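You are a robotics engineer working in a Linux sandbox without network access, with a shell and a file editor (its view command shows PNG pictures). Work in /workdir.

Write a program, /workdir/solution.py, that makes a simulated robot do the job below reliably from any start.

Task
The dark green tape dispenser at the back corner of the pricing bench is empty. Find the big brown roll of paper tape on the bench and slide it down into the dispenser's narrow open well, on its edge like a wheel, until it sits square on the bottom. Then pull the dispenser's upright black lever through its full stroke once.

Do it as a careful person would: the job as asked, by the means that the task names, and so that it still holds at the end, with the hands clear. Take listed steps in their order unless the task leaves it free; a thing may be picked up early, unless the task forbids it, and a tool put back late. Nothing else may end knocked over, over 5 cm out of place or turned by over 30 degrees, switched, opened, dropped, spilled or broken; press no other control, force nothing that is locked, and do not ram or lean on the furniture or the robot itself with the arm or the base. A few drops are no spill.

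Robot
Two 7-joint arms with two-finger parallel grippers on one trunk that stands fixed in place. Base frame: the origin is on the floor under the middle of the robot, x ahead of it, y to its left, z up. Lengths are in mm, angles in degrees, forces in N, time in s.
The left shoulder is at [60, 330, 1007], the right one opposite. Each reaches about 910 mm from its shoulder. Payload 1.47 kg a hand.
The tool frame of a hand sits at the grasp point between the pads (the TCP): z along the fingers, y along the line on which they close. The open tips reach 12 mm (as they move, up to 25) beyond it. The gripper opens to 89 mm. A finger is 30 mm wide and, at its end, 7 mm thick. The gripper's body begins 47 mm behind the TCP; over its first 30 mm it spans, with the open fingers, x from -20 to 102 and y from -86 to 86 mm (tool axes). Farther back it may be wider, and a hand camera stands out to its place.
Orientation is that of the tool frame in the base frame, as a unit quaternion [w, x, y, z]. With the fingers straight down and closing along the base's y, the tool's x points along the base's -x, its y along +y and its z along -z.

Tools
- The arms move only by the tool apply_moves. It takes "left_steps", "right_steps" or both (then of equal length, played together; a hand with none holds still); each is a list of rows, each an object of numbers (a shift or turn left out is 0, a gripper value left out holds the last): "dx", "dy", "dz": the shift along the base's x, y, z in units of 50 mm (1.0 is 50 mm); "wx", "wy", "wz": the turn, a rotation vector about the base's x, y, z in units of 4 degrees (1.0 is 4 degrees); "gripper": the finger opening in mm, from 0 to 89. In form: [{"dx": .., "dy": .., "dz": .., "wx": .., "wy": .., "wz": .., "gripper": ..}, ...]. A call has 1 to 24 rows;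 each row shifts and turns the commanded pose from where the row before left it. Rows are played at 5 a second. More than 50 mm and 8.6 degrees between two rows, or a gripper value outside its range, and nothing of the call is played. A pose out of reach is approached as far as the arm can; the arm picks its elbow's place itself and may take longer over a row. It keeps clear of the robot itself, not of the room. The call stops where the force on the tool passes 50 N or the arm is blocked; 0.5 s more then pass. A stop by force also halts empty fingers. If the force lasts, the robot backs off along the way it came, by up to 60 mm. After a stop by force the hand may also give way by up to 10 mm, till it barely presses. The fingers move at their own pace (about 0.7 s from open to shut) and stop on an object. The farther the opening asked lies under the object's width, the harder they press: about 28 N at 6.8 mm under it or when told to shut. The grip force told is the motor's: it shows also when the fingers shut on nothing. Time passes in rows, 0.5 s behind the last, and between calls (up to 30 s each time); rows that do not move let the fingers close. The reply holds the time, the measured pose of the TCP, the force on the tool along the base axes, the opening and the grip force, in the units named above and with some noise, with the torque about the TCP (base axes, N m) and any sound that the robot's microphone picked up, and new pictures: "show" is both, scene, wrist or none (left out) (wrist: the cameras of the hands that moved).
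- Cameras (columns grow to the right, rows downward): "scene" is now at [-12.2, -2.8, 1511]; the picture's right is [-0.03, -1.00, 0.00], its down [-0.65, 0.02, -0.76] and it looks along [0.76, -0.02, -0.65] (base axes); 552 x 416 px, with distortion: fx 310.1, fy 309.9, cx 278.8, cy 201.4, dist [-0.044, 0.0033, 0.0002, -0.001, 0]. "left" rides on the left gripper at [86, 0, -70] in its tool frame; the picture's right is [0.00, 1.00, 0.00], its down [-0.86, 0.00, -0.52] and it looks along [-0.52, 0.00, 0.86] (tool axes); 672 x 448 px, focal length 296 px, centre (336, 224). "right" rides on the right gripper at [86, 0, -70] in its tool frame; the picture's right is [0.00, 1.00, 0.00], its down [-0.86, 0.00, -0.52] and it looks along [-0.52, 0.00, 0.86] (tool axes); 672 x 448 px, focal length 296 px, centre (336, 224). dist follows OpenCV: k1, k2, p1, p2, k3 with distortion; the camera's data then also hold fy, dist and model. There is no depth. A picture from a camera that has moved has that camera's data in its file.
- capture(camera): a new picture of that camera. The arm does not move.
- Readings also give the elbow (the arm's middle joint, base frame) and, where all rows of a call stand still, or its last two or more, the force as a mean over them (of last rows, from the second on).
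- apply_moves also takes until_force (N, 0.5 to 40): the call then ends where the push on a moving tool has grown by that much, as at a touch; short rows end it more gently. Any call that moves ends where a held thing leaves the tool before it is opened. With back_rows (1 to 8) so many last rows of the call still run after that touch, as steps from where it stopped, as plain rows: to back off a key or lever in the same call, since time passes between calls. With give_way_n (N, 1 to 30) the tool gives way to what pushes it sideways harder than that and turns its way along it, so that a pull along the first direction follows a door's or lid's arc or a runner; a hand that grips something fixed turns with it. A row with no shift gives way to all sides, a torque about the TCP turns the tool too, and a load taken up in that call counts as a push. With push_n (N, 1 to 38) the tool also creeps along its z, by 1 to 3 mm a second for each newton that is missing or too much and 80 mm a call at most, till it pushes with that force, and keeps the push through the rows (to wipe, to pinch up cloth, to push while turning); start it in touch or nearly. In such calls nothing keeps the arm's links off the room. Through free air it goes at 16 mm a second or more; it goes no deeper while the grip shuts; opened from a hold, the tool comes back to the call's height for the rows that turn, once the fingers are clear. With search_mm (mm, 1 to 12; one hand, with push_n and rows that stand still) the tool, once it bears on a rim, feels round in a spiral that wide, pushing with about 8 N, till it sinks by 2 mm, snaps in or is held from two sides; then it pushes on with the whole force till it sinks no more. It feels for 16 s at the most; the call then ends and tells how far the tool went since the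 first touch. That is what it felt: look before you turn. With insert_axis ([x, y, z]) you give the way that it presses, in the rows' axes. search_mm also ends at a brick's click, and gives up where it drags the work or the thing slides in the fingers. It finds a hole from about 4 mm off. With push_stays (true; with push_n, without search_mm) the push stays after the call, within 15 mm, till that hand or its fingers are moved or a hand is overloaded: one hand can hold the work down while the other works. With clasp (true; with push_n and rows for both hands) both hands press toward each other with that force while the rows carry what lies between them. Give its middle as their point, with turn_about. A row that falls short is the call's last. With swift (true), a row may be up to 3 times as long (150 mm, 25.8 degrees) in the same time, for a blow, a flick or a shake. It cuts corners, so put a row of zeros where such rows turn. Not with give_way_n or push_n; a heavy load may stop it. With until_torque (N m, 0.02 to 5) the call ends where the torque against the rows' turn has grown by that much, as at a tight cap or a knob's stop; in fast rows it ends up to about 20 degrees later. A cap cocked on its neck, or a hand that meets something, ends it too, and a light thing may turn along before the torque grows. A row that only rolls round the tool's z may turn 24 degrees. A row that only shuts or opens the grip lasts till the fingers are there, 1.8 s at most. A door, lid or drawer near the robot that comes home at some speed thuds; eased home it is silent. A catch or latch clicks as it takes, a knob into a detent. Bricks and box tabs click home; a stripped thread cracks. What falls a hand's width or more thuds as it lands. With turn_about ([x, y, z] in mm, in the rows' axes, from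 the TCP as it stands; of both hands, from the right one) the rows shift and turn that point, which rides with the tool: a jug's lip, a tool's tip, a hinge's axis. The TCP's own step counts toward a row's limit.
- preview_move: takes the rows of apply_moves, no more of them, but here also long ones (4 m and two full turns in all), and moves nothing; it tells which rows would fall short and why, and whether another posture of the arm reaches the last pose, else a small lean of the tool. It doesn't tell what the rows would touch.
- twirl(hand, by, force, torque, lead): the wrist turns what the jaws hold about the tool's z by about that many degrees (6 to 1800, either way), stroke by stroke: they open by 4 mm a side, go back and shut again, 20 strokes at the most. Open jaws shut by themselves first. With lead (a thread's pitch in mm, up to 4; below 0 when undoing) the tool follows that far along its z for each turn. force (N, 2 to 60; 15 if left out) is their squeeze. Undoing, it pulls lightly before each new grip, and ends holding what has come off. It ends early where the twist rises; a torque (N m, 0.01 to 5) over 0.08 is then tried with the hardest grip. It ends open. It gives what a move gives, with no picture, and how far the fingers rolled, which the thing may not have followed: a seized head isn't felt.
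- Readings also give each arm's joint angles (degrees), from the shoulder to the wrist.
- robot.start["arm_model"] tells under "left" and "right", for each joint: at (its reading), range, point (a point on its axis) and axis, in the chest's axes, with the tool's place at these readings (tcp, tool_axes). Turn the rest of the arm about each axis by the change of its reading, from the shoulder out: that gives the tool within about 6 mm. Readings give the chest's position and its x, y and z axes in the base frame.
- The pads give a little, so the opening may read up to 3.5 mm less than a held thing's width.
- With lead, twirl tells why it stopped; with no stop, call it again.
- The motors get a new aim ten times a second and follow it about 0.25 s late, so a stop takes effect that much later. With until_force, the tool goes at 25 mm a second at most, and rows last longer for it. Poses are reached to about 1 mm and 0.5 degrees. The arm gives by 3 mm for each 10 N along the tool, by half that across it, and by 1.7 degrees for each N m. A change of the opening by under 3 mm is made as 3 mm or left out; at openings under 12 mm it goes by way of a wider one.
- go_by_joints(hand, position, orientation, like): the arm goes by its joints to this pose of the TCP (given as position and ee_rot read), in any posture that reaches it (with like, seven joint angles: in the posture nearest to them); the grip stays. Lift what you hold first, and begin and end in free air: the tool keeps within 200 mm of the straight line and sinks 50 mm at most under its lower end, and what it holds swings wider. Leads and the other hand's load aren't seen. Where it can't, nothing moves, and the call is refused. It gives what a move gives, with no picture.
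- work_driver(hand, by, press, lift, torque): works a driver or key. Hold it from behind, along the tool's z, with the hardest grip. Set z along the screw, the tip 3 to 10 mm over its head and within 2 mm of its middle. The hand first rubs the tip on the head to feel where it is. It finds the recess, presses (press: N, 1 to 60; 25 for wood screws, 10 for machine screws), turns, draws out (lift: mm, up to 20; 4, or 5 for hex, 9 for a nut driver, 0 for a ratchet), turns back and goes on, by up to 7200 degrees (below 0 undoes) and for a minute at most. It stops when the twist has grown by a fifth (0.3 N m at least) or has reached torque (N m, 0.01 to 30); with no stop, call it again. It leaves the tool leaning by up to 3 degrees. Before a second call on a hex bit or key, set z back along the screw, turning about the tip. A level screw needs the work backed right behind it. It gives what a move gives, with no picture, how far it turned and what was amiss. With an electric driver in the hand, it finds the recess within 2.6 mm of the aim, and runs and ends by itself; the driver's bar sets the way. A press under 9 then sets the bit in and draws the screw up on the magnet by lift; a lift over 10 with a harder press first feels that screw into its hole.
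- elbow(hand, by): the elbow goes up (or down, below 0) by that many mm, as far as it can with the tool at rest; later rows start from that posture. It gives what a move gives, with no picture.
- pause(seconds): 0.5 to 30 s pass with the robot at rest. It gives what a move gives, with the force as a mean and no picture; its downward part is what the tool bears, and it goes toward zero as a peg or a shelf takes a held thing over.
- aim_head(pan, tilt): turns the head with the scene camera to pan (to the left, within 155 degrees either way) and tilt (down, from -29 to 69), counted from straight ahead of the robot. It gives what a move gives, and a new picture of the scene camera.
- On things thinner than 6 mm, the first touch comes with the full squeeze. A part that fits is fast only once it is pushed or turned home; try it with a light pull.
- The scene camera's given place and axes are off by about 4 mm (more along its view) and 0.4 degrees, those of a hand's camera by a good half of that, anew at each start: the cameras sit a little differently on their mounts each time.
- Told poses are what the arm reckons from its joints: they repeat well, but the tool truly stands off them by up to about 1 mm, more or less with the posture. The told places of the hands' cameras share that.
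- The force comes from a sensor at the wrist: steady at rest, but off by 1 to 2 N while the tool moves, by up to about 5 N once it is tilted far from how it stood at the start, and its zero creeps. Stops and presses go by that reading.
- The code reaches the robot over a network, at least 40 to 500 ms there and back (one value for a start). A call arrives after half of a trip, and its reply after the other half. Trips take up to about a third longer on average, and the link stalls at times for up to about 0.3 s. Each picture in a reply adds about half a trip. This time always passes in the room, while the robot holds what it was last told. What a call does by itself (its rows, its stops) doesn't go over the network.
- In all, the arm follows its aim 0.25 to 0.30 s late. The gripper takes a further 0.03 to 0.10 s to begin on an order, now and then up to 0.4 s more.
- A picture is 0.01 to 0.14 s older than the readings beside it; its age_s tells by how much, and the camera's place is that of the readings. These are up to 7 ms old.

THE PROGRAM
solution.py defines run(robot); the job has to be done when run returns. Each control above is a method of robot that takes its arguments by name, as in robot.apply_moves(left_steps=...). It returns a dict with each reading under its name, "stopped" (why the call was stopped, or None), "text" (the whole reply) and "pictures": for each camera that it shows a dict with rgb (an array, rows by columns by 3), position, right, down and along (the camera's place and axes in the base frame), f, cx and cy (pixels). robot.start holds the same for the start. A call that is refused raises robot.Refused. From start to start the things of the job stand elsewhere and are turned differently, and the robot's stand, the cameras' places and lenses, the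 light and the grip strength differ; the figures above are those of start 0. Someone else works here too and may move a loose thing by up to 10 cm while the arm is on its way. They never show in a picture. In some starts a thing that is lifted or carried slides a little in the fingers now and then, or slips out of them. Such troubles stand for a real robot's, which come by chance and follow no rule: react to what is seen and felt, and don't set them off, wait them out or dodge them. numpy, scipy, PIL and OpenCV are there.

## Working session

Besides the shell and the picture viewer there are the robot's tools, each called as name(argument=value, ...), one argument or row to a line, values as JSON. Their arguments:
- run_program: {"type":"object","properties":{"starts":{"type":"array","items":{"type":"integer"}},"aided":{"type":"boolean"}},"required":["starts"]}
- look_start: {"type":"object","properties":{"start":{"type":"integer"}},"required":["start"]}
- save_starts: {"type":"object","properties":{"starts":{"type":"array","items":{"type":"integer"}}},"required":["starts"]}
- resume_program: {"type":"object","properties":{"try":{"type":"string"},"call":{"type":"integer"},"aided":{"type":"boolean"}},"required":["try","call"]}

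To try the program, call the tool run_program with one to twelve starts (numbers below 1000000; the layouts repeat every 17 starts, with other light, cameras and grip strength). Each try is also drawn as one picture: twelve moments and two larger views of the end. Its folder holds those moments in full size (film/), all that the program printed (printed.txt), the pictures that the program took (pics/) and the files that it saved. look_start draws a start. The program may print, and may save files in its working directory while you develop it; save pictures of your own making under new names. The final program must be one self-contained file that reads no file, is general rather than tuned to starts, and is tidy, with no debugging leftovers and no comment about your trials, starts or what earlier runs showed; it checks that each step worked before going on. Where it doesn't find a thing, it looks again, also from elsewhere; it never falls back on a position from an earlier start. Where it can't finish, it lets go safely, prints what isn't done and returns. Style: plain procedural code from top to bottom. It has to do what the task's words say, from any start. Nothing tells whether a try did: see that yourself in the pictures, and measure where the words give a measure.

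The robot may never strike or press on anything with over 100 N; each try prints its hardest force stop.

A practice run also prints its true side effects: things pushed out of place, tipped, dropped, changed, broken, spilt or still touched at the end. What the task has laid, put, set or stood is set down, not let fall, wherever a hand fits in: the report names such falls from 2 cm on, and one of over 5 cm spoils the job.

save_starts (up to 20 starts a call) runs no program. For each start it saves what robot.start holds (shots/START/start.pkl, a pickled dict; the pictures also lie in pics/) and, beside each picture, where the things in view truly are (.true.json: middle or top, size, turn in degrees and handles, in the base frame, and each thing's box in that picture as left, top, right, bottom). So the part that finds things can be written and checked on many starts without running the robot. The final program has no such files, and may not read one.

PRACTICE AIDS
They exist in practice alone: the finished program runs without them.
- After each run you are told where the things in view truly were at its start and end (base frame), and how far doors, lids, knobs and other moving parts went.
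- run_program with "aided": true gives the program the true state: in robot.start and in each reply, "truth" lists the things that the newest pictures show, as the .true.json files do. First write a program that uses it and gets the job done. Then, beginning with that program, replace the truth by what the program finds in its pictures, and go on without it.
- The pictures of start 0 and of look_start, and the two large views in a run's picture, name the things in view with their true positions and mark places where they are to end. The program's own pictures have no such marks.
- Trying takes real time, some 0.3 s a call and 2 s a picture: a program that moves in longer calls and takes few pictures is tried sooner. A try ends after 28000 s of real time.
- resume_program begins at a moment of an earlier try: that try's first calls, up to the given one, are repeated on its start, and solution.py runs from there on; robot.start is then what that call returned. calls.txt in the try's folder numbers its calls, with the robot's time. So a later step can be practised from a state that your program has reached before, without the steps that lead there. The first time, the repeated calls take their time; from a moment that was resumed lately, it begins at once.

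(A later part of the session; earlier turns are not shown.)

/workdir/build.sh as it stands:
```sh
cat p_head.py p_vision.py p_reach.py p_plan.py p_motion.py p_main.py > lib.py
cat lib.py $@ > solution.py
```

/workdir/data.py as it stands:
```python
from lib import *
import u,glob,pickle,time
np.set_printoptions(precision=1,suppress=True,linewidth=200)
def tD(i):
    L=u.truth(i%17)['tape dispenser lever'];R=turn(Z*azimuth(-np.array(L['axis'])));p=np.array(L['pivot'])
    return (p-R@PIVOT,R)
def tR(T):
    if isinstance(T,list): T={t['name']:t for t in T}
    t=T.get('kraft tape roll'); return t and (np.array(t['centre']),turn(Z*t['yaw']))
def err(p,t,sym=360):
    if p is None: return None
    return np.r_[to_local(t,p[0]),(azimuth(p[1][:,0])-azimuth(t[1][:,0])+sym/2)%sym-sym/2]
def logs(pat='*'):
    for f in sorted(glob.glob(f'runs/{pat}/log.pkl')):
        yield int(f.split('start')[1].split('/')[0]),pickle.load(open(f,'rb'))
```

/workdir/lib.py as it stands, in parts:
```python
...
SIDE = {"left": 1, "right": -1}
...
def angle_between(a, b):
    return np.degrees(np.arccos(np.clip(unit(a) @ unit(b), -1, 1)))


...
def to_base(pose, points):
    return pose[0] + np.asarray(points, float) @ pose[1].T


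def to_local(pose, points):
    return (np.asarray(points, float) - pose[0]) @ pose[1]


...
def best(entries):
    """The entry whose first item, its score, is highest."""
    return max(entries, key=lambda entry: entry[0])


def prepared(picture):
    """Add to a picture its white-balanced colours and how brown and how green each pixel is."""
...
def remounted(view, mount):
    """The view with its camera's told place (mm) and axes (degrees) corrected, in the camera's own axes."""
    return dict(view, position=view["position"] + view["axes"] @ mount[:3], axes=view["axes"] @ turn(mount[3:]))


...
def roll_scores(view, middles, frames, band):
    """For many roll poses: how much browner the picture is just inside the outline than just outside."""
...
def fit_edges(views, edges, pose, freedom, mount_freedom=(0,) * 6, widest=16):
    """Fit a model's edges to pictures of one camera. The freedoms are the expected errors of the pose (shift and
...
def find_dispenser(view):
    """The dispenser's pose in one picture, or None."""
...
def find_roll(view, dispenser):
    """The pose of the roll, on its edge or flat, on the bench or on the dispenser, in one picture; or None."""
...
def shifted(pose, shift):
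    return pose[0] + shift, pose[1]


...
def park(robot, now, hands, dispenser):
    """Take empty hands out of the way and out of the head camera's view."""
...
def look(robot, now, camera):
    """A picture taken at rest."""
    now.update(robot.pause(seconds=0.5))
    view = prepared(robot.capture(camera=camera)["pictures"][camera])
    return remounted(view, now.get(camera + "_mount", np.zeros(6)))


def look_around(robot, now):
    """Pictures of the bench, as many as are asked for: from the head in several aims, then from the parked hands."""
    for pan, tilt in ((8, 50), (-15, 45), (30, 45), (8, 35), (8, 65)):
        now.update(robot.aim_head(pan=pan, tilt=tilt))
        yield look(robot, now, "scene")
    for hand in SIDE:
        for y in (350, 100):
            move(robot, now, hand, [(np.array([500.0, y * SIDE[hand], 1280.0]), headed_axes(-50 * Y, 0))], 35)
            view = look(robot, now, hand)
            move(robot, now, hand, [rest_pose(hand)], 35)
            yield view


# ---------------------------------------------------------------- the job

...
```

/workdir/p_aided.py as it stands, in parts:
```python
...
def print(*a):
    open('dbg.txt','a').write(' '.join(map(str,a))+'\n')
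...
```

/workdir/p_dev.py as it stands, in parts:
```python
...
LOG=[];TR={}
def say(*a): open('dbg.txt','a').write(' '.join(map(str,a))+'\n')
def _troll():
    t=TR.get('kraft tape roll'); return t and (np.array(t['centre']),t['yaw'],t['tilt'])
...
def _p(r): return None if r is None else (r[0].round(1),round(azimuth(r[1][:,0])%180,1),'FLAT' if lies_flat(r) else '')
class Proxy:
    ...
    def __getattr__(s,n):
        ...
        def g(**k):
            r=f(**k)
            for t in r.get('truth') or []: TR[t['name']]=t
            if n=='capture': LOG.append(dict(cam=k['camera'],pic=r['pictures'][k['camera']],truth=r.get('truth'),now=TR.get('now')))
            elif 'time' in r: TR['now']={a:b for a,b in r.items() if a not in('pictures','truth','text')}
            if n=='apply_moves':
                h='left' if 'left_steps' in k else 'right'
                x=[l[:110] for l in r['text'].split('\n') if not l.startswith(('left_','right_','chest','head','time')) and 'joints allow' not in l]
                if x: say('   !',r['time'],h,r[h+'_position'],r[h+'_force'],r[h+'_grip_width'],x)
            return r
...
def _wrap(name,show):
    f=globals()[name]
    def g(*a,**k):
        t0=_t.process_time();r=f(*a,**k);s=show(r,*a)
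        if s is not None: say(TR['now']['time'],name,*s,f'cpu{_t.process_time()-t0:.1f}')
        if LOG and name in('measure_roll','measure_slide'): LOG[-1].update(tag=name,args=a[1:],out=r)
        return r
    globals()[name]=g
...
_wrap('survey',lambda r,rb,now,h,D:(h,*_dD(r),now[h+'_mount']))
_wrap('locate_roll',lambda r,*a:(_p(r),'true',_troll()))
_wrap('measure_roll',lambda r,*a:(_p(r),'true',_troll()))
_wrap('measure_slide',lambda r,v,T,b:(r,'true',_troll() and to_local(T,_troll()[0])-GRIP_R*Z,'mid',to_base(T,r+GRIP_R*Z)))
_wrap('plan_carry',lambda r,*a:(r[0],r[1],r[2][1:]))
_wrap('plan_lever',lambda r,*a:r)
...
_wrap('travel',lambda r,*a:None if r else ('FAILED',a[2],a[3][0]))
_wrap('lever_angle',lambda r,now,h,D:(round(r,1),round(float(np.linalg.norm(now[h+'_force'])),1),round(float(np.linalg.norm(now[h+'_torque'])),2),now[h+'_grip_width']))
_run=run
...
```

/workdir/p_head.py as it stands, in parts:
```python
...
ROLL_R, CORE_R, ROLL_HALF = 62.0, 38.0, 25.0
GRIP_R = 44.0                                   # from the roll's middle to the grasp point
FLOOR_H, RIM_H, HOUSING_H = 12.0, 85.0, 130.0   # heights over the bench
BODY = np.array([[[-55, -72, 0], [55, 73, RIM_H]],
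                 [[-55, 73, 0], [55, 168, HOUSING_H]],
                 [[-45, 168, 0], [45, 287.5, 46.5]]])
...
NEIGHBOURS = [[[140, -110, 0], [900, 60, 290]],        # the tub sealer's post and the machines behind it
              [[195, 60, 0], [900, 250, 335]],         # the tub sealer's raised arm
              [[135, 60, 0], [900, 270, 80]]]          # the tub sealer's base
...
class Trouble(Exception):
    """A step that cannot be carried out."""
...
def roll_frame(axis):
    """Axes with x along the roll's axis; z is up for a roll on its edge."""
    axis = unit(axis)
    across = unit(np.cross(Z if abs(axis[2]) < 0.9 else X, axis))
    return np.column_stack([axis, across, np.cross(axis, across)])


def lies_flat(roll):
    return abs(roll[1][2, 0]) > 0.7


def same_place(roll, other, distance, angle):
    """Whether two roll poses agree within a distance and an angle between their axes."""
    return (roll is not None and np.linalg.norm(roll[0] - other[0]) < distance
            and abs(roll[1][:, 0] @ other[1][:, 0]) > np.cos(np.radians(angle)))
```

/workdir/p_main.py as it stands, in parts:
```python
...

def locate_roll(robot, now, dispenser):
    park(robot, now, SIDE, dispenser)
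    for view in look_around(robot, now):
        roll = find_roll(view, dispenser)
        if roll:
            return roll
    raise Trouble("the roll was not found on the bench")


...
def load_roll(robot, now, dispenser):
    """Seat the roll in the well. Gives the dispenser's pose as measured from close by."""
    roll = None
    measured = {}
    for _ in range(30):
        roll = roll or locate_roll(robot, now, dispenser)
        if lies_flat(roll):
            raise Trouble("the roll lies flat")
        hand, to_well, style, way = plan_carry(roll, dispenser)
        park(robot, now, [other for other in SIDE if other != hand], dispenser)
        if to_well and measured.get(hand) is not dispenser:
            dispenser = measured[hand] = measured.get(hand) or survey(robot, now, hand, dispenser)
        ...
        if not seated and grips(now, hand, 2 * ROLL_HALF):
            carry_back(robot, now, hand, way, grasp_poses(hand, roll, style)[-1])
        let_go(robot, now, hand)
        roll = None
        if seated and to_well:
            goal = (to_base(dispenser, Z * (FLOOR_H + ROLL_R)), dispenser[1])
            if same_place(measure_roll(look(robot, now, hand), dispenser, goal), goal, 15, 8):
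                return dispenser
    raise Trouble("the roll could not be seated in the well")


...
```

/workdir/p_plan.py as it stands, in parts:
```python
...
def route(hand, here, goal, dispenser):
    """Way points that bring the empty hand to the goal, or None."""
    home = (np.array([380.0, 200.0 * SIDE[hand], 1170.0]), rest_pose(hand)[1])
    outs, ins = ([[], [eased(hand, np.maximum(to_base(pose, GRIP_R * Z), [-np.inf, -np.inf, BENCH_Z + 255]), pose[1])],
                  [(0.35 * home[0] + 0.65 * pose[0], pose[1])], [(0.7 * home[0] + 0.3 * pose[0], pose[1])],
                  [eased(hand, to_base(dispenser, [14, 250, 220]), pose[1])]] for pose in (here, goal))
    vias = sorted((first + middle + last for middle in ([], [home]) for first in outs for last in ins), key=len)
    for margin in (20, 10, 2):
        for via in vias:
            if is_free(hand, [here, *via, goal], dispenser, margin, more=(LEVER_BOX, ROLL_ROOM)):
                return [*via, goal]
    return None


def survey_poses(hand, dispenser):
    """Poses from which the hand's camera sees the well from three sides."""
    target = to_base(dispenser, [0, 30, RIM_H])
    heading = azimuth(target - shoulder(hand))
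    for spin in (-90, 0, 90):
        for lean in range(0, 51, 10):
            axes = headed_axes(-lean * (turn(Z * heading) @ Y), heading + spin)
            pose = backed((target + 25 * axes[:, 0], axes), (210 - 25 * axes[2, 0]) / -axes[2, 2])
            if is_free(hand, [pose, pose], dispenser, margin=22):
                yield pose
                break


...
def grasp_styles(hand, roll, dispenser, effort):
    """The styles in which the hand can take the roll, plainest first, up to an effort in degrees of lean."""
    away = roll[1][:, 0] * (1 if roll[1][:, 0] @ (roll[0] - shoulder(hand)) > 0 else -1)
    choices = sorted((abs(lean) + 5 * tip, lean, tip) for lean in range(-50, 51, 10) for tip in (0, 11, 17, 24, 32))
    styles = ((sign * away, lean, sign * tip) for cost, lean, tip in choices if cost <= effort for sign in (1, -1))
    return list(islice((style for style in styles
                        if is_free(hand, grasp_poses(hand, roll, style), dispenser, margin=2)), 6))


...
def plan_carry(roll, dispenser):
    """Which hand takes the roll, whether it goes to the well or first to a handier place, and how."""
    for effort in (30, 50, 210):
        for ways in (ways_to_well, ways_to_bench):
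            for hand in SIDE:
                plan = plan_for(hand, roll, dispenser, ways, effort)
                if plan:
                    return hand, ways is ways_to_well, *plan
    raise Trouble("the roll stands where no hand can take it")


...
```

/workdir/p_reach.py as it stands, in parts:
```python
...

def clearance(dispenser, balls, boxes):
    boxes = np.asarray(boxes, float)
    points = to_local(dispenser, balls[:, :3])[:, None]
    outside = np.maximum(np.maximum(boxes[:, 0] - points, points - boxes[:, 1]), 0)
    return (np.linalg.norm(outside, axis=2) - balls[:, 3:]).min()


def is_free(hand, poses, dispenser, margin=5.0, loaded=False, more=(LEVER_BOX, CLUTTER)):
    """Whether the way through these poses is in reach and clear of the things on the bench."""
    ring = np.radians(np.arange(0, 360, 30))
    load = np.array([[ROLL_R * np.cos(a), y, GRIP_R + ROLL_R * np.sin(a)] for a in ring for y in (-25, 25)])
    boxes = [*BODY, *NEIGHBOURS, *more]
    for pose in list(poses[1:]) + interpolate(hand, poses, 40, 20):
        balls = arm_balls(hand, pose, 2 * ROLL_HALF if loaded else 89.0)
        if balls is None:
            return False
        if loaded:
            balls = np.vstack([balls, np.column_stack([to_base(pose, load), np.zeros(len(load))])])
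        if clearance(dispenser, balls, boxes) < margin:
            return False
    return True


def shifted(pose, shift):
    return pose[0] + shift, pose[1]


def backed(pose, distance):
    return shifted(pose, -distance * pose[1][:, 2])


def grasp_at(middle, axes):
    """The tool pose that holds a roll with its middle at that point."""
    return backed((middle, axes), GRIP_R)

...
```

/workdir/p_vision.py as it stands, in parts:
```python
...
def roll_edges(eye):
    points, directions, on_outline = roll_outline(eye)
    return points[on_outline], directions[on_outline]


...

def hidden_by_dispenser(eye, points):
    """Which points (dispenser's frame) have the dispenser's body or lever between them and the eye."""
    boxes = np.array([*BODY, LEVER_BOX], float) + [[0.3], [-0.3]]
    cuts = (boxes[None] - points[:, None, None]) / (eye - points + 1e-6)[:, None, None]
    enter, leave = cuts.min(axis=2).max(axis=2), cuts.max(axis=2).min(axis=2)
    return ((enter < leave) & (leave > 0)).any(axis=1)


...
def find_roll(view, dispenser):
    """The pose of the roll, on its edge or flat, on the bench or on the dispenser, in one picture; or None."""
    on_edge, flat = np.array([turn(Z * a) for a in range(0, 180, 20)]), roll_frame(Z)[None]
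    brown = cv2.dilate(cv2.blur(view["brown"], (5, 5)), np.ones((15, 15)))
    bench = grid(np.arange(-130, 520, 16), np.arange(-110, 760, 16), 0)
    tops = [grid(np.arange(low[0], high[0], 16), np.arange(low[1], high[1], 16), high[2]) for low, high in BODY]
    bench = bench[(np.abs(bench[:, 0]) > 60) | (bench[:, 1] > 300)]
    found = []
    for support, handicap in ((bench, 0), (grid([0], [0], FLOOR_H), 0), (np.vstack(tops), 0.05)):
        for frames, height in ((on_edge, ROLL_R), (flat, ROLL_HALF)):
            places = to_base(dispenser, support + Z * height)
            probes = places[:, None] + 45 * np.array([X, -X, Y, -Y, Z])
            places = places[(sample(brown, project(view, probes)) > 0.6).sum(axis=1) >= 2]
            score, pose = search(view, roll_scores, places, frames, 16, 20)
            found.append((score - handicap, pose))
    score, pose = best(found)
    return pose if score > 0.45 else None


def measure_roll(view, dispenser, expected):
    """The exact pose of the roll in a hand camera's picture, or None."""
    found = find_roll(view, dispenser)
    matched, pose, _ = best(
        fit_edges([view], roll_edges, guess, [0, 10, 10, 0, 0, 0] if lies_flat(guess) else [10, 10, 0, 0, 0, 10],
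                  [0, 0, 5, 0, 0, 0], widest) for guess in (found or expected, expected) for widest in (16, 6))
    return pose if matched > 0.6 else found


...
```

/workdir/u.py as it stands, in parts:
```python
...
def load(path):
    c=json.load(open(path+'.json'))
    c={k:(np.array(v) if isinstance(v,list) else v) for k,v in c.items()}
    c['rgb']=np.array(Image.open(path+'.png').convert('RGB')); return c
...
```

```bash
cd /workdir && cat > d.sh <<'E'
for r in "$@"; do echo "== $r"; sed 's/array//g; s/np.float64//g; s/ cpu0\.[0-9]//; s/the force on the tool changed by as much as was asked.*/touch/; s/, .FLAT.//;'"s/, '')/)/" runs/$r/dbg.txt | cut -c1-200; done
E
sh d.sh 006_start9 006_start16
```

```text
== 006_start9
15.8 locate_dispenser (([ 569.1, -287.3,  850. ]), (179.7)) err [-5.9  0.7  0. ]
19.4 locate_roll (([698.4, 286.8, 912. ]), (40.0)) true (([700., 288., 912.]), 42.0, 0)
19.4 plan_carry left False (0, 0)
26.1 measure_roll (([697.8, 285.5, 912. ]), (42.0)) true (([700., 288., 912.]), 42.0, 0)
30.7 measure_roll (([698.6, 285. , 912. ]), (41.9)) true (([700., 288., 912.]), 42.0, 0)
38.9 take_roll True 49.6 27.8
44.4 measure_slide [-2.2 -2.1  2.4] true [ 1.7  1.3 -0.1] mid [520.5  81.1 994.4]
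47.6 measure_slide [-2.4 -1.7  2.6] true [1.1 1.2 0.6] mid [522.1  83.5 947. ]
   ! 52.5 left [523.6, 86.0, 956.0] [-0.1, -0.3, -2.3] 49.6 ['stopped in row 12 (left hand): touch
53.8 measure_slide [-2.2 -2.3  2. ] true [0.8 1.1 0. ] mid [521.6  84.  910. ]
53.8 carry_roll True 49.6
66.3 locate_roll (([526. ,  80.5, 912. ]), (1.0)) true (([526.,  80., 912.]), 0.0, 7)
66.3 plan_carry right True (0, 0)
81.9 survey right (([ 574.5, -288.5,  849.8]), (0.1)) err [-0.5 -0.5 -0.2] [-1.  -0.1 -8.2  0.1 -0.1  0. ]
86.8 measure_roll (([525.4,  78.5, 911.8]), (180.0)) true (([526.,  80., 912.]), 0.0, 7)
90.5 measure_roll (([525.7,  78.8, 911.8]), (179.8)) true (([526.,  80., 912.]), 0.0, 7)
98.5 take_roll True 49.9 27.8
102.8 measure_slide [ 1.  -0.3  0.8] true [ 1.6 -0.1  1.3] mid [ 585.8  -38.7 1067.5]
108.1 measure_slide [ 1.3  0.  -1.2] true [1.1 0.6 0.4] mid [ 572.4 -288.8 1032.6]
   ! 113.4 right [574.1, -290.9, 1009.2] [0.1, 0.3, -0.1] 0.0 ['stopped in row 7 (right hand): the held thing left the tool; the commanded pose is now the measured one']
113.4 carry_roll False 0.0
134.6 locate_roll (([ 639.4, -222.7, 1041.8]), (85.0)) true (([ 579., -291.,  923.]), 0.0, 7) cpu1.6
134.6 plan_carry right True (10, 0)
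141.1 measure_roll (([ 577.2, -292.6,  923.8]), (179.9)) true (([ 579., -291.,  923.]), 0.0, 7)
141.1 take_roll False 88.7 0.0
141.1 plan_carry right True (0, 0)
147.6 measure_roll (([ 578. , -291.7,  923.8]), (0.0)) true (([ 579., -291.,  923.]), 0.0, 7)
151.4 measure_roll (([ 578. , -291.7,  923.8]), (180.0)) true (([ 579., -291.,  923.]), 0.0, 7)
159.9 take_roll True 49.6 27.3
   ! 161.5 right [578.5, -292.0, 1057.2] [0.1, -0.1, -0.3] 0.0 ['stopped in row 5 (right hand): the held thing left the tool; the commanded pose is now the measured one']
161.5 carry_roll False 0.0
175.2 locate_roll (([ 872.5, -302. ,  911.8]), (180.0)) true (([ 576., -292.,  924.]), 0.0, 5)
== 006_start16
15.6 locate_dispenser (([ 479.2, -182.9,  850. ]), (134.7)) err [-6.9 -3.   0. ]
19.1 locate_roll (([754.4, 182.8, 912. ]), (173.0)) true (([770., 183., 912.]), -9.0, 0)
19.1 plan_carry left False (0, 11)
26.1 measure_roll (([766. , 183.4, 912. ]), (171.6)) true (([770., 183., 912.]), -9.0, 0)
26.1 take_roll False 88.8 0.0
26.1 plan_carry left False (0, 17)
29.8 measure_roll (([765.9, 183.8, 912. ]), (171.6)) true (([770., 183., 912.]), -9.0, 0)
33.5 measure_roll (([765.8, 183.4, 912. ]), (171.6)) true (([770., 183., 912.]), -9.0, 0)
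43.6 take_roll True 50.4 27.7
   ! 45.4 left [732.3, 187.1, 1041.3] [-0.2, 0.2, 0.2] 0.0 ['stopped in row 5 (left hand): the held thing left the tool; the commanded pose is now the measured one']
45.4 carry_roll False 0.0
57.9 locate_roll (([744. , 182.8, 912. ]), (174.0)) true (([757., 182., 912.]), -8.0, 4)
57.9 plan_carry left False (0, 11)
64.8 measure_roll (([753.1, 181.9, 912. ]), (172.0)) true (([757., 182., 912.]), -8.0, 4)
64.8 take_roll False 88.8 0.0
64.8 plan_carry left False (0, 11)
68.4 measure_roll (([753.3, 182.2, 912. ]), (171.8)) true (([757., 182., 912.]), -8.0, 4)
72.1 measure_roll (([753.5, 182.2, 912. ]), (172.1)) true (([757., 182., 912.]), -8.0, 4)
81.6 take_roll True 50.4 27.8
87.2 measure_slide [-3.1 -3.8 -0.6] true [-2.3  1.5  0.9] mid [702.5 117.2 996.3]
90.4 measure_slide [-3.  -3.9 -0.4] true [-2.3  1.5  1. ] mid [706.6 113.3 946.2]
   ! 94.7 left [702.6, 108.9, 957.4] [0.6, -0.1, -1.9] 50.4 ['stopped in row 10 (left hand): touch
96.0 measure_slide [-3.  -3.9 -0.1] true [-2.3  1.2  0.7] mid [706.8 113.  913.6]
96.0 carry_roll True 50.4
108.9 locate_roll (([704., 108., 912.]), (94.0)) true (([715., 107., 912.]), -86.0, 7)
108.9 plan_carry right True (-30, 0)
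126.1 survey right (([ 486. , -186.6,  850.2]), (135.2)) err [ 0.6 -0.8  0.2] [ 0.3 -2.2 -6.3 -0.  -0.1 -0.1]
141.8 measure_roll (([715.3, 106.6, 912.2]), (94.6)) true (([715., 107., 912.]), -86.0, 7)
141.8 take_roll False 88.8 0.1
141.8 plan_carry right True (-30, 0)
144.7 measure_roll (([715.1, 106.6, 912.2]), (94.6)) true (([715., 107., 912.]), -86.0, 7)
148.4 measure_roll (([715.8, 106.8, 912.2]), (94.8)) true (([715., 107., 912.]), -86.0, 7)
156.6 take_roll True 49.6 27.9
163.4 measure_slide [-0.6 -0.1  6.1] true [-0.2 -0.4  6.4] mid [ 672.9  -18.6 1059.1]
168.7 measure_slide [-0.4 -0.   6. ] true [-0.3 -0.6  6.5] mid [ 486.3 -186.4 1027.5]
   ! 175.9 right [486.5, -186.0, 974.0] [0.8, 0.4, -1.9] 50.0 ['stopped in row 17 (right hand): touch
177.2 measure_slide [-0.5  0.4  5.7] true [ 0.8 -0.3  6. ] mid [ 486.5 -186.5  924.3]
177.2 carry_roll True 50.0
184.3 measure_roll (([ 488.4, -183.4,  924.2]), (135.5)) true (([ 489., -182.,  924.]), 135.0, 18)
184.3 plan_lever left (-1, 30)
205.7 lever_angle 52.0 10.4 0.67 26.0
206.9 lever_angle 53.2 9.4 1.02 26.0
208.1 lever_angle 54.2 9.8 0.73 26.0
209.3 lever_angle 55.2 9.0 0.68 26.0
210.5 lever_angle 56.2 9.8 0.76 26.0
   ! 211.7 left [579.3, 2.2, 1021.8] [-8.3, -0.1, 4.4] 26.0 ['heard: thud']
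211.7 lever_angle 57.4 9.4 0.8 26.0
212.9 lever_angle 58.3 9.4 0.83 26.0
214.1 lever_angle 59.3 10.4 0.88 26.0
215.3 lever_angle 60.2 9.9 0.75 26.0
216.6 lever_angle 60.4 13.4 1.12 26.0
217.7 lever_angle 60.4 16.6 1.26 26.5
```

View /workdir/runs/006_start9/film.png

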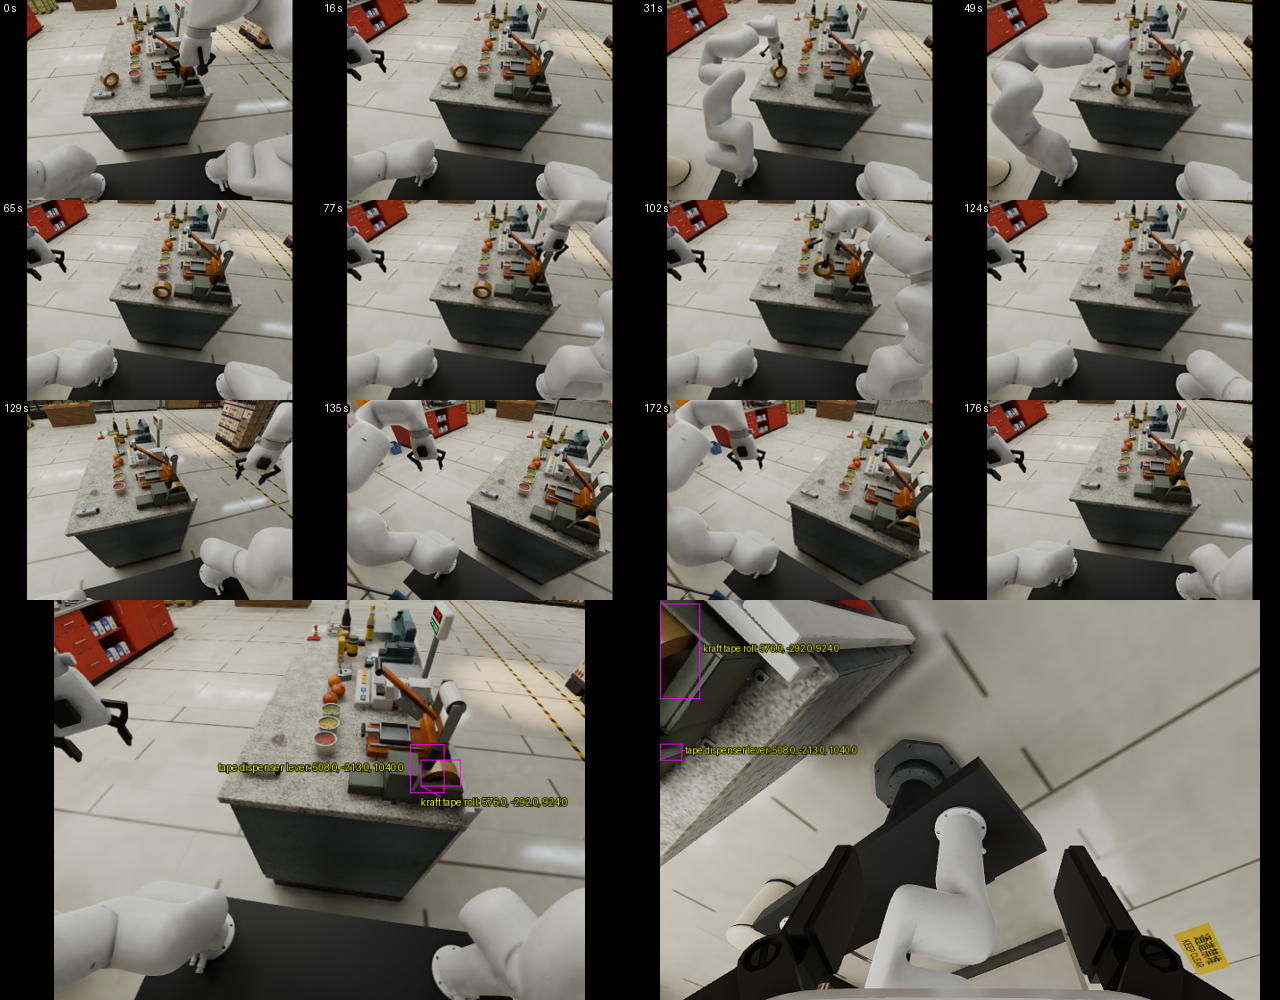

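```bash
cd /workdir && cat > t8.py <<'E'
from data import *
import sys
MF=[1.7,1.7,5,.25,.25,.25]
for i,L in logs('00[45]*'):
    D=find_dispenser(prepared([l for l in L if l['tag']=='scene'][0]['pic']))
    S=[l for l in L if l['tag']=='survey']
    if not S: continue
    q,D,m=fit_edges([prepared(l['pic']) for l in S],dispenser_edges,D,[15,15,1,0,0,3],MF)
    goal=(to_base(D,Z*74),D[1]);print(i)
    for l in L:
        if l['tag'] in('survey','back') and l['cam']==S[0]['cam']:
            v=remounted(prepared(l['pic']),m)
            q,r,_=best(fit_edges([v],roll_edges,shifted(goal,D[1]@s),[4,4,6,0,3,3],widest=w) for w in(8,) for s in ([0,0,0],[3,0,0],[-3,0,0]))
            sc=roll_scores(v,r[0][None],r[1][None],4)[0]
            f=find_roll(v,D)
            print('  ',l['tag'],round(q,2),round(sc,2),to_local(goal,r[0]),round(angle_between(r[1][:,0],D[1][:,0]),1),f and to_local(D,f[0]),l['tag']=='back' and to_local(goal,tR(l['truth'])[0]))
E
python t8.py
```

```text
1
   survey 0.46 -0.0 [ 4.5 -5.   0.6] 3.5 [-85.9 594.8  62. ] False
   survey 0.72 -0.0 [ 5.  -4.9  1.1] 2.0 None False
   survey 0.42 -0.02 [-4.  -0.4  0.3] 1.8 None False
   back 0.77 0.88 [-1.4  0.8  2.6] 0.8 [ 0.  0. 74.] [-0.8  1.8 -1.2]
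0
   survey 0.65 0.0 [-0.3 -3.7  9.8] 1.6 [-70.8 508.4  62. ] False
   survey 0.44 -0.01 [ 6.3 -2.2  2.5] 3.7 None False
   survey 0.63 0.0 [-1.4  1.3 -3.5] 1.6 None False
   back 0.73 0.52 [-1.  -1.5  1.2] 1.1 [ 1.6  3.2 74. ] [0.7 4.9 0. ]
11
   survey 0.48 -0.02 [-4.2 -4.8  1.8] 3.1 [-70.  355.7  62. ] False
   survey 0.65 -0.0 [ 5.8 -4.3 -1. ] 1.7 [199.6  27.8  62. ] False
   survey 0.34 -0.01 [-3.6 -1.3  1.3] 0.5 None False
14
   survey 0.52 -0.0 [ 4.5 -4.5  1. ] 2.2 [-80.4 428.4  62. ] False
   survey 0.64 -0.0 [ 4.3 -4.3  3.1] 2.7 None False
   survey 0.68 -0.01 [-2.2  1.4  1.8] 1.9 [181.2 -21.2  62. ] False
   back 0.75 0.73 [-0.8  3.7  5.5] 1.0 [ 0.8  3.2 74. ] [0.1 5.3 0.1]
15
   survey 0.6 -0.0 [-3.7 -2.6 -1.2] 0.4 [-77.2 240.5  62. ] False
   survey 0.64 -0.0 [ 4.3 -4.8  1.5] 2.0 [-79.6 241.9  62. ] False
   survey 0.62 -0.0 [ 3.3  0.9 -3.6] 2.6 [-79.6 238.   62. ] False
   back 0.82 0.64 [-0.7  3.3  5.9] 0.5 [ 0.8  3.2 74. ] [-2.4  3.2  0.4]
2
   survey 0.42 -0.0 [-4.4 -5.1  0.4] 3.6 [-19.7 380.9  62. ] False
   survey 0.72 -0.0 [ 2.5 -1.1 -2.4] 5.6 None False
   survey 0.42 -0.02 [ 0.7 -0.2  1.4] 0.8 None False
   back 1.0 0.9 [-1.7  0.5  2.8] 0.9 [-0.  -2.3 74. ] [0.2 0.4 0.4]
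3
   survey 0.44 -0.0 [ 3.1 -4.5  1.3] 2.3 [-74.  460.4  62. ] False
   survey 0.68 -0.0 [ 3.7 -4.4  2.1] 1.6 None False
   survey 0.64 -0.01 [-3.3  3.9  5.2] 2.6 None False
   back 0.8 0.86 [-0.1 -1.4  1.5] 0.4 [ 1.6 -2.4 74. ] [ 0.1 -2.1 -0.4]
4
   survey 0.76 0.0 [ 4.5 -4.3 11.6] 0.5 [-46.7 364.4  62. ] False
   survey 0.44 -0.0 [ 6.8 -1.7  2.5] 3.8 None False
   survey 0.64 0.0 [-4.9 -1.2  1.9] 0.3 None False
   back 1.0 0.84 [0.4 0.4 0.4] 0.2 [-0.8 -2.4 74. ] [ 0.5  1.1 -1.2]
7
   survey 0.7 0.0 [ 0.3 -3.4  6.7] 0.4 [-45.3 376.5  62. ] False
   survey 0.54 0.0 [ 1.9 -2.9  1. ] 3.9 None False
   survey 0.62 -0.0 [ 2.5 -0.7 -2.5] 0.9 [273.1 -22.8  62. ] False
   back 1.0 0.9 [ 0.8 -4.   0.5] 0.1 [-0.  -7.2 74. ] [ 0.7 -4.6  0. ]
9
   survey 0.63 0.0 [ 4.4 -3.8  3.2] 1.7 [-46.8 364.4  62. ] False
   survey 0.46 -0.0 [ 6.  -2.4  2.7] 3.1 [-47.6 364.4  62. ] False
   survey 0.61 0.0 [-2.6  1.2 -3.2] 0.3 None False
```

```bash
cd /workdir && python - <<'E'
s=open('p_vision.py').read()
s=s.replace('''    bench = bench[(np.abs(bench[:, 0]) > 60) | (bench[:, 1] > 300)]
''','''    bench = bench[box_distances(bench, [*BODY, *NEIGHBOURS]).min(axis=1) > 10]
''')
s=s.replace('''def hidden_by_dispenser''','''def is_brown(view, roll):
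    return roll_scores(view, roll[0][None], roll[1][None], 4)[0] > 0.2


def hidden_by_dispenser''')
s=s.replace('''    return pose if matched > 0.6 else found
''','''    return pose if matched > 0.6 and is_brown(view, pose) else found


def sits_in_well(view, dispenser):
    """Whether a hand camera's picture shows the roll square on the bottom of the well."""
    def edges(eye):
        points, directions = roll_edges(eye)
        seen = ~hidden_by_dispenser(eye + SEAT, points + SEAT)
        return points[seen], directions[seen]

    seat = (to_base(dispenser, SEAT), dispenser[1])
    matched, pose, _ = best(fit_edges([view], edges, shifted(seat, y * seat[1][:, 1]), [4, 4, 6, 0, 3, 3], widest=8)
                            for y in (0, -4, 4))
    return matched > 0.6 and is_brown(view, pose) and same_place(pose, seat, 10, 6) and pose[0][2] < seat[0][2] + 6
''')
open('p_vision.py','w').write(s)
s=open('p_head.py').read()
s=s.replace('''def lies_flat''','''def shifted(pose, shift):
    return pose[0] + shift, pose[1]


def box_distances(points, boxes):
    """The distance of each point from each box."""
    boxes, points = np.asarray(boxes, float), points[:, None]
    return np.linalg.norm(np.maximum(np.maximum(boxes[:, 0] - points, points - boxes[:, 1]), 0), axis=2)


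def lies_flat''')
s=s.replace('BODY = np','SEAT = (FLOOR_H + ROLL_R) * Z                   # the middle of the seated roll\nBODY = np')
open('p_head.py','w').write(s)
s=open('p_reach.py').read()
a=s.index('def clearance');b=s.index('def is_free')
s=s[:a]+s[b:]
s=s.replace('if clearance(dispenser, balls, boxes) < margin:','if (box_distances(to_local(dispenser, balls[:, :3]), boxes) - balls[:, 3:]).min() < margin:')
s=s.replace('''def shifted(pose, shift):
    return pose[0] + shift, pose[1]


''','')
open('p_reach.py','w').write(s)
s=open('p_plan.py').read()
s=s.replace('range(-50, 51, 10)','range(-70, 71, 10)')
open('p_plan.py','w').write(s)
s=open('p_main.py').read()
a=s.index('        roll = None\n        if seated and');b=s.index('    raise Trouble("the roll could not be seated')
s=s[:a]+'''        view = look(robot, now, hand)
        goal = (to_base(way[-1], GRIP_R * Z), roll_frame(way[-1][1][:, 1]))
        roll = measure_roll(view, dispenser, goal)
        if sits_in_well(view, dispenser) or (seated and to_well and same_place(roll, goal, 15, 8)):
            return dispenser
'''+s[b:]
open('p_main.py','w').write(s)
E
sh build.sh p_dev.py
cat > t9.py <<'E'
from data import *
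import sys,lib
from multiprocessing import Pool
def job(f):
    i=int(f.split('start')[1].split('/')[0]);L=pickle.load(open(f,'rb'));D=tD(i);out=[]
    for k,l in enumerate(L):
        t=tR(l['truth'])
        if l['cam']!='scene' and 40<l['now'][l['cam']+'_grip_width']<56: continue
        v=prepared(l['pic']);r=find_roll(v,D)
        if r is None: continue
        sc=roll_scores(v,r[0][None],r[1][None],4)[0]
        q,p,_=best(fit_edges([v],roll_edges,r,[0,10,10,0,0,0] if lies_flat(r) else [10,10,0,0,0,10],[0,0,5,0,0,0],w) for w in ((4,) if l['cam']=='scene' else (16,6)))
        ok=t is not None and np.linalg.norm(t[0]-r[0])<30
        out.append((bool(ok),l['cam']=='scene',round(float(sc),2),round(float(q),2),f.split('/')[1],k,l.get('tag'),to_local(D,r[0]).round(),lies_flat(r)))
    return out
with Pool(2) as P: R=sum(P.map(job,sorted(glob.glob(f'runs/{sys.argv[1]}/log.pkl'))),[])
print(len(R))
for r in sorted(R,key=lambda r:r[:4]):
    if not r[0] or r[2]<.62 or r[3]<.55: print(*r)
E
OMP_NUM_THREADS=1 python t9.py '*'
```

```text
172
False False 0.46 0.4 005_start15 15 lever54 [ 109. -128.   62.] False
False False 0.55 0.43 004_start1 24 lever30 [ 27. 204. 108.] False
False False 0.62 0.42 004_start1 30 leverfree [ -4. 226. 108.] False
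False False 0.65 0.42 005_start0 1 survey [-74. 504.  62.] False
False False 0.65 0.46 006_start0 2 None [-74. 505.  62.] False
False True 0.45 0.66 005_start3 12 scene [523. 383.  62.] False
False True 0.49 0.68 005_start3 18 scene [519. 383.  62.] False
False True 0.53 0.64 004_start1 19 scene [508. 389.  62.] False
False True 0.53 0.72 005_start14 18 scene [528. 381.  62.] False
False True 0.54 0.68 006_start9 17 None [ 65.  67. 192.] False
False True 0.54 0.74 005_start14 12 scene [528. 381.  62.] False
False True 0.55 0.74 005_start4 27 scene [  9. 200. 108.] False
False True 0.56 0.64 004_start1 31 scene [510. 389.  62.] False
True False 0.49 0.46 005_start2 24 lever54 [ 1. -1. 74.] False
True False 0.49 0.65 005_start2 10 survey [-23. 380.  62.] False
True False 0.52 0.56 005_start9 11 survey [-49. 356.  62.] False
True False 0.53 0.56 006_start9 9 None [-52. 360.  62.] False
True False 0.55 0.62 005_start14 14 levershut [ 9.  4. 74.] False
True False 0.55 0.64 005_start14 17 leverback [ 8.  3. 74.] False
True False 0.55 0.64 005_start15 17 leverback [14.  3. 74.] False
True False 0.55 0.68 005_start14 13 leverpre [ 9.  3. 74.] False
True False 0.57 0.62 005_start15 14 levershut [14.  3. 74.] False
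True False 0.58 0.64 005_start3 17 leverback [ 9.  0. 74.] False
True False 0.58 0.66 005_start15 13 leverpre [15.  4. 74.] False
True False 0.58 0.66 005_start3 14 levershut [10. -2. 74.] False
True False 0.59 0.7 005_start3 13 leverpre [10. -2. 74.] False
True False 0.61 1.0 006_start16 18 measure_roll [-42. 377.  62.] False
True False 0.62 0.54 005_start11 10 survey [-68. 355.  62.] False
True False 0.63 0.53 004_start1 16 open [-5.  1. 74.] False
True False 0.67 0.5 005_start15 3 survey [-79. 239.  62.] False
True False 0.82 0.52 005_start14 1 survey [-76. 424.  62.] False
True True 0.48 0.44 005_start7 27 scene [17. -9. 74.] False
True True 0.52 0.54 005_start7 21 scene [17. -9. 74.] False
```

```bash
cd /workdir && python - <<'E'
s=open('p_main.py').read()
a=s.index('def locate_roll');b=s.index('def survey')
s=s[:a]+'''def sight_roll(robot, now, dispenser):
    """Where the roll seems to be, from a new picture each time that it is asked."""
    for _ in range(2):
        for view in look_around(robot, now):
            roll = find_roll(view, dispenser)
            if roll:
                yield roll
    raise Trouble("the roll was not found at a place where a hand can take it")


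'''+s[b:]
s=s.replace('''    roll = None
    measured = {}
    for _ in range(30):
        roll = roll or locate_roll(robot, now, dispenser)
        if lies_flat(roll):
            raise Trouble("the roll lies flat")
        hand, to_well, style, way = plan_carry(roll, dispenser)
''','''    sightings = sight_roll(robot, now, dispenser)
    roll = None
    measured = {}
    for _ in range(40):
        if roll is None:
            park(robot, now, SIDE, dispenser)
            roll = next(sightings)
        plan = not lies_flat(roll) and plan_carry(roll, dispenser)
        if not plan:
            roll = None
            continue
        hand, to_well, style, way = plan
''')
open('p_main.py','w').write(s)
s=open('p_plan.py').read()
s=s.replace('    raise Trouble("the roll stands where no hand can take it")','    return None')
open('p_plan.py','w').write(s)
s=open('p_dev.py').read()
s=s.replace("_wrap('locate_roll',lambda r,*a:(_p(r),'true',_troll()))","_wrap('find_roll',lambda r,v,D:(_p(r),'true',_troll()) if LOG[-1]['cam']=='scene' else None)\n_wrap('sits_in_well',lambda r,*a:(r,))")
s=s.replace("lambda r,*a:(r[0],r[1],r[2][1:]))","lambda r,*a:(r[0],r[1],r[2][1:]) if r else (None,))")
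s=s.replace("_wrap('lever_angle',lambda r,now,h,D:(round(r,1),round(float(np.linalg.norm(now[h+'_force'])),1),round(float(np.linalg.norm(now[h+'_torque'])),2),now[h+'_grip_width']))","LV=[]\n_wrap('lever_angle',lambda r,now,h,D:LV.append(f\"{r:.1f}/{np.linalg.norm(now[h+'_force']):.0f}\"))\n_wrap('stroke_lever',lambda r,*a:LV)")
s=s.replace("if x: say(","if x and x!=['heard: thud'] and not (k.get('until_force') and r[h+'_grip_width']<55): say(")
open('p_dev.py','w').write(s)
E
sh build.sh p_dev.py
```

```text
(no output)
```

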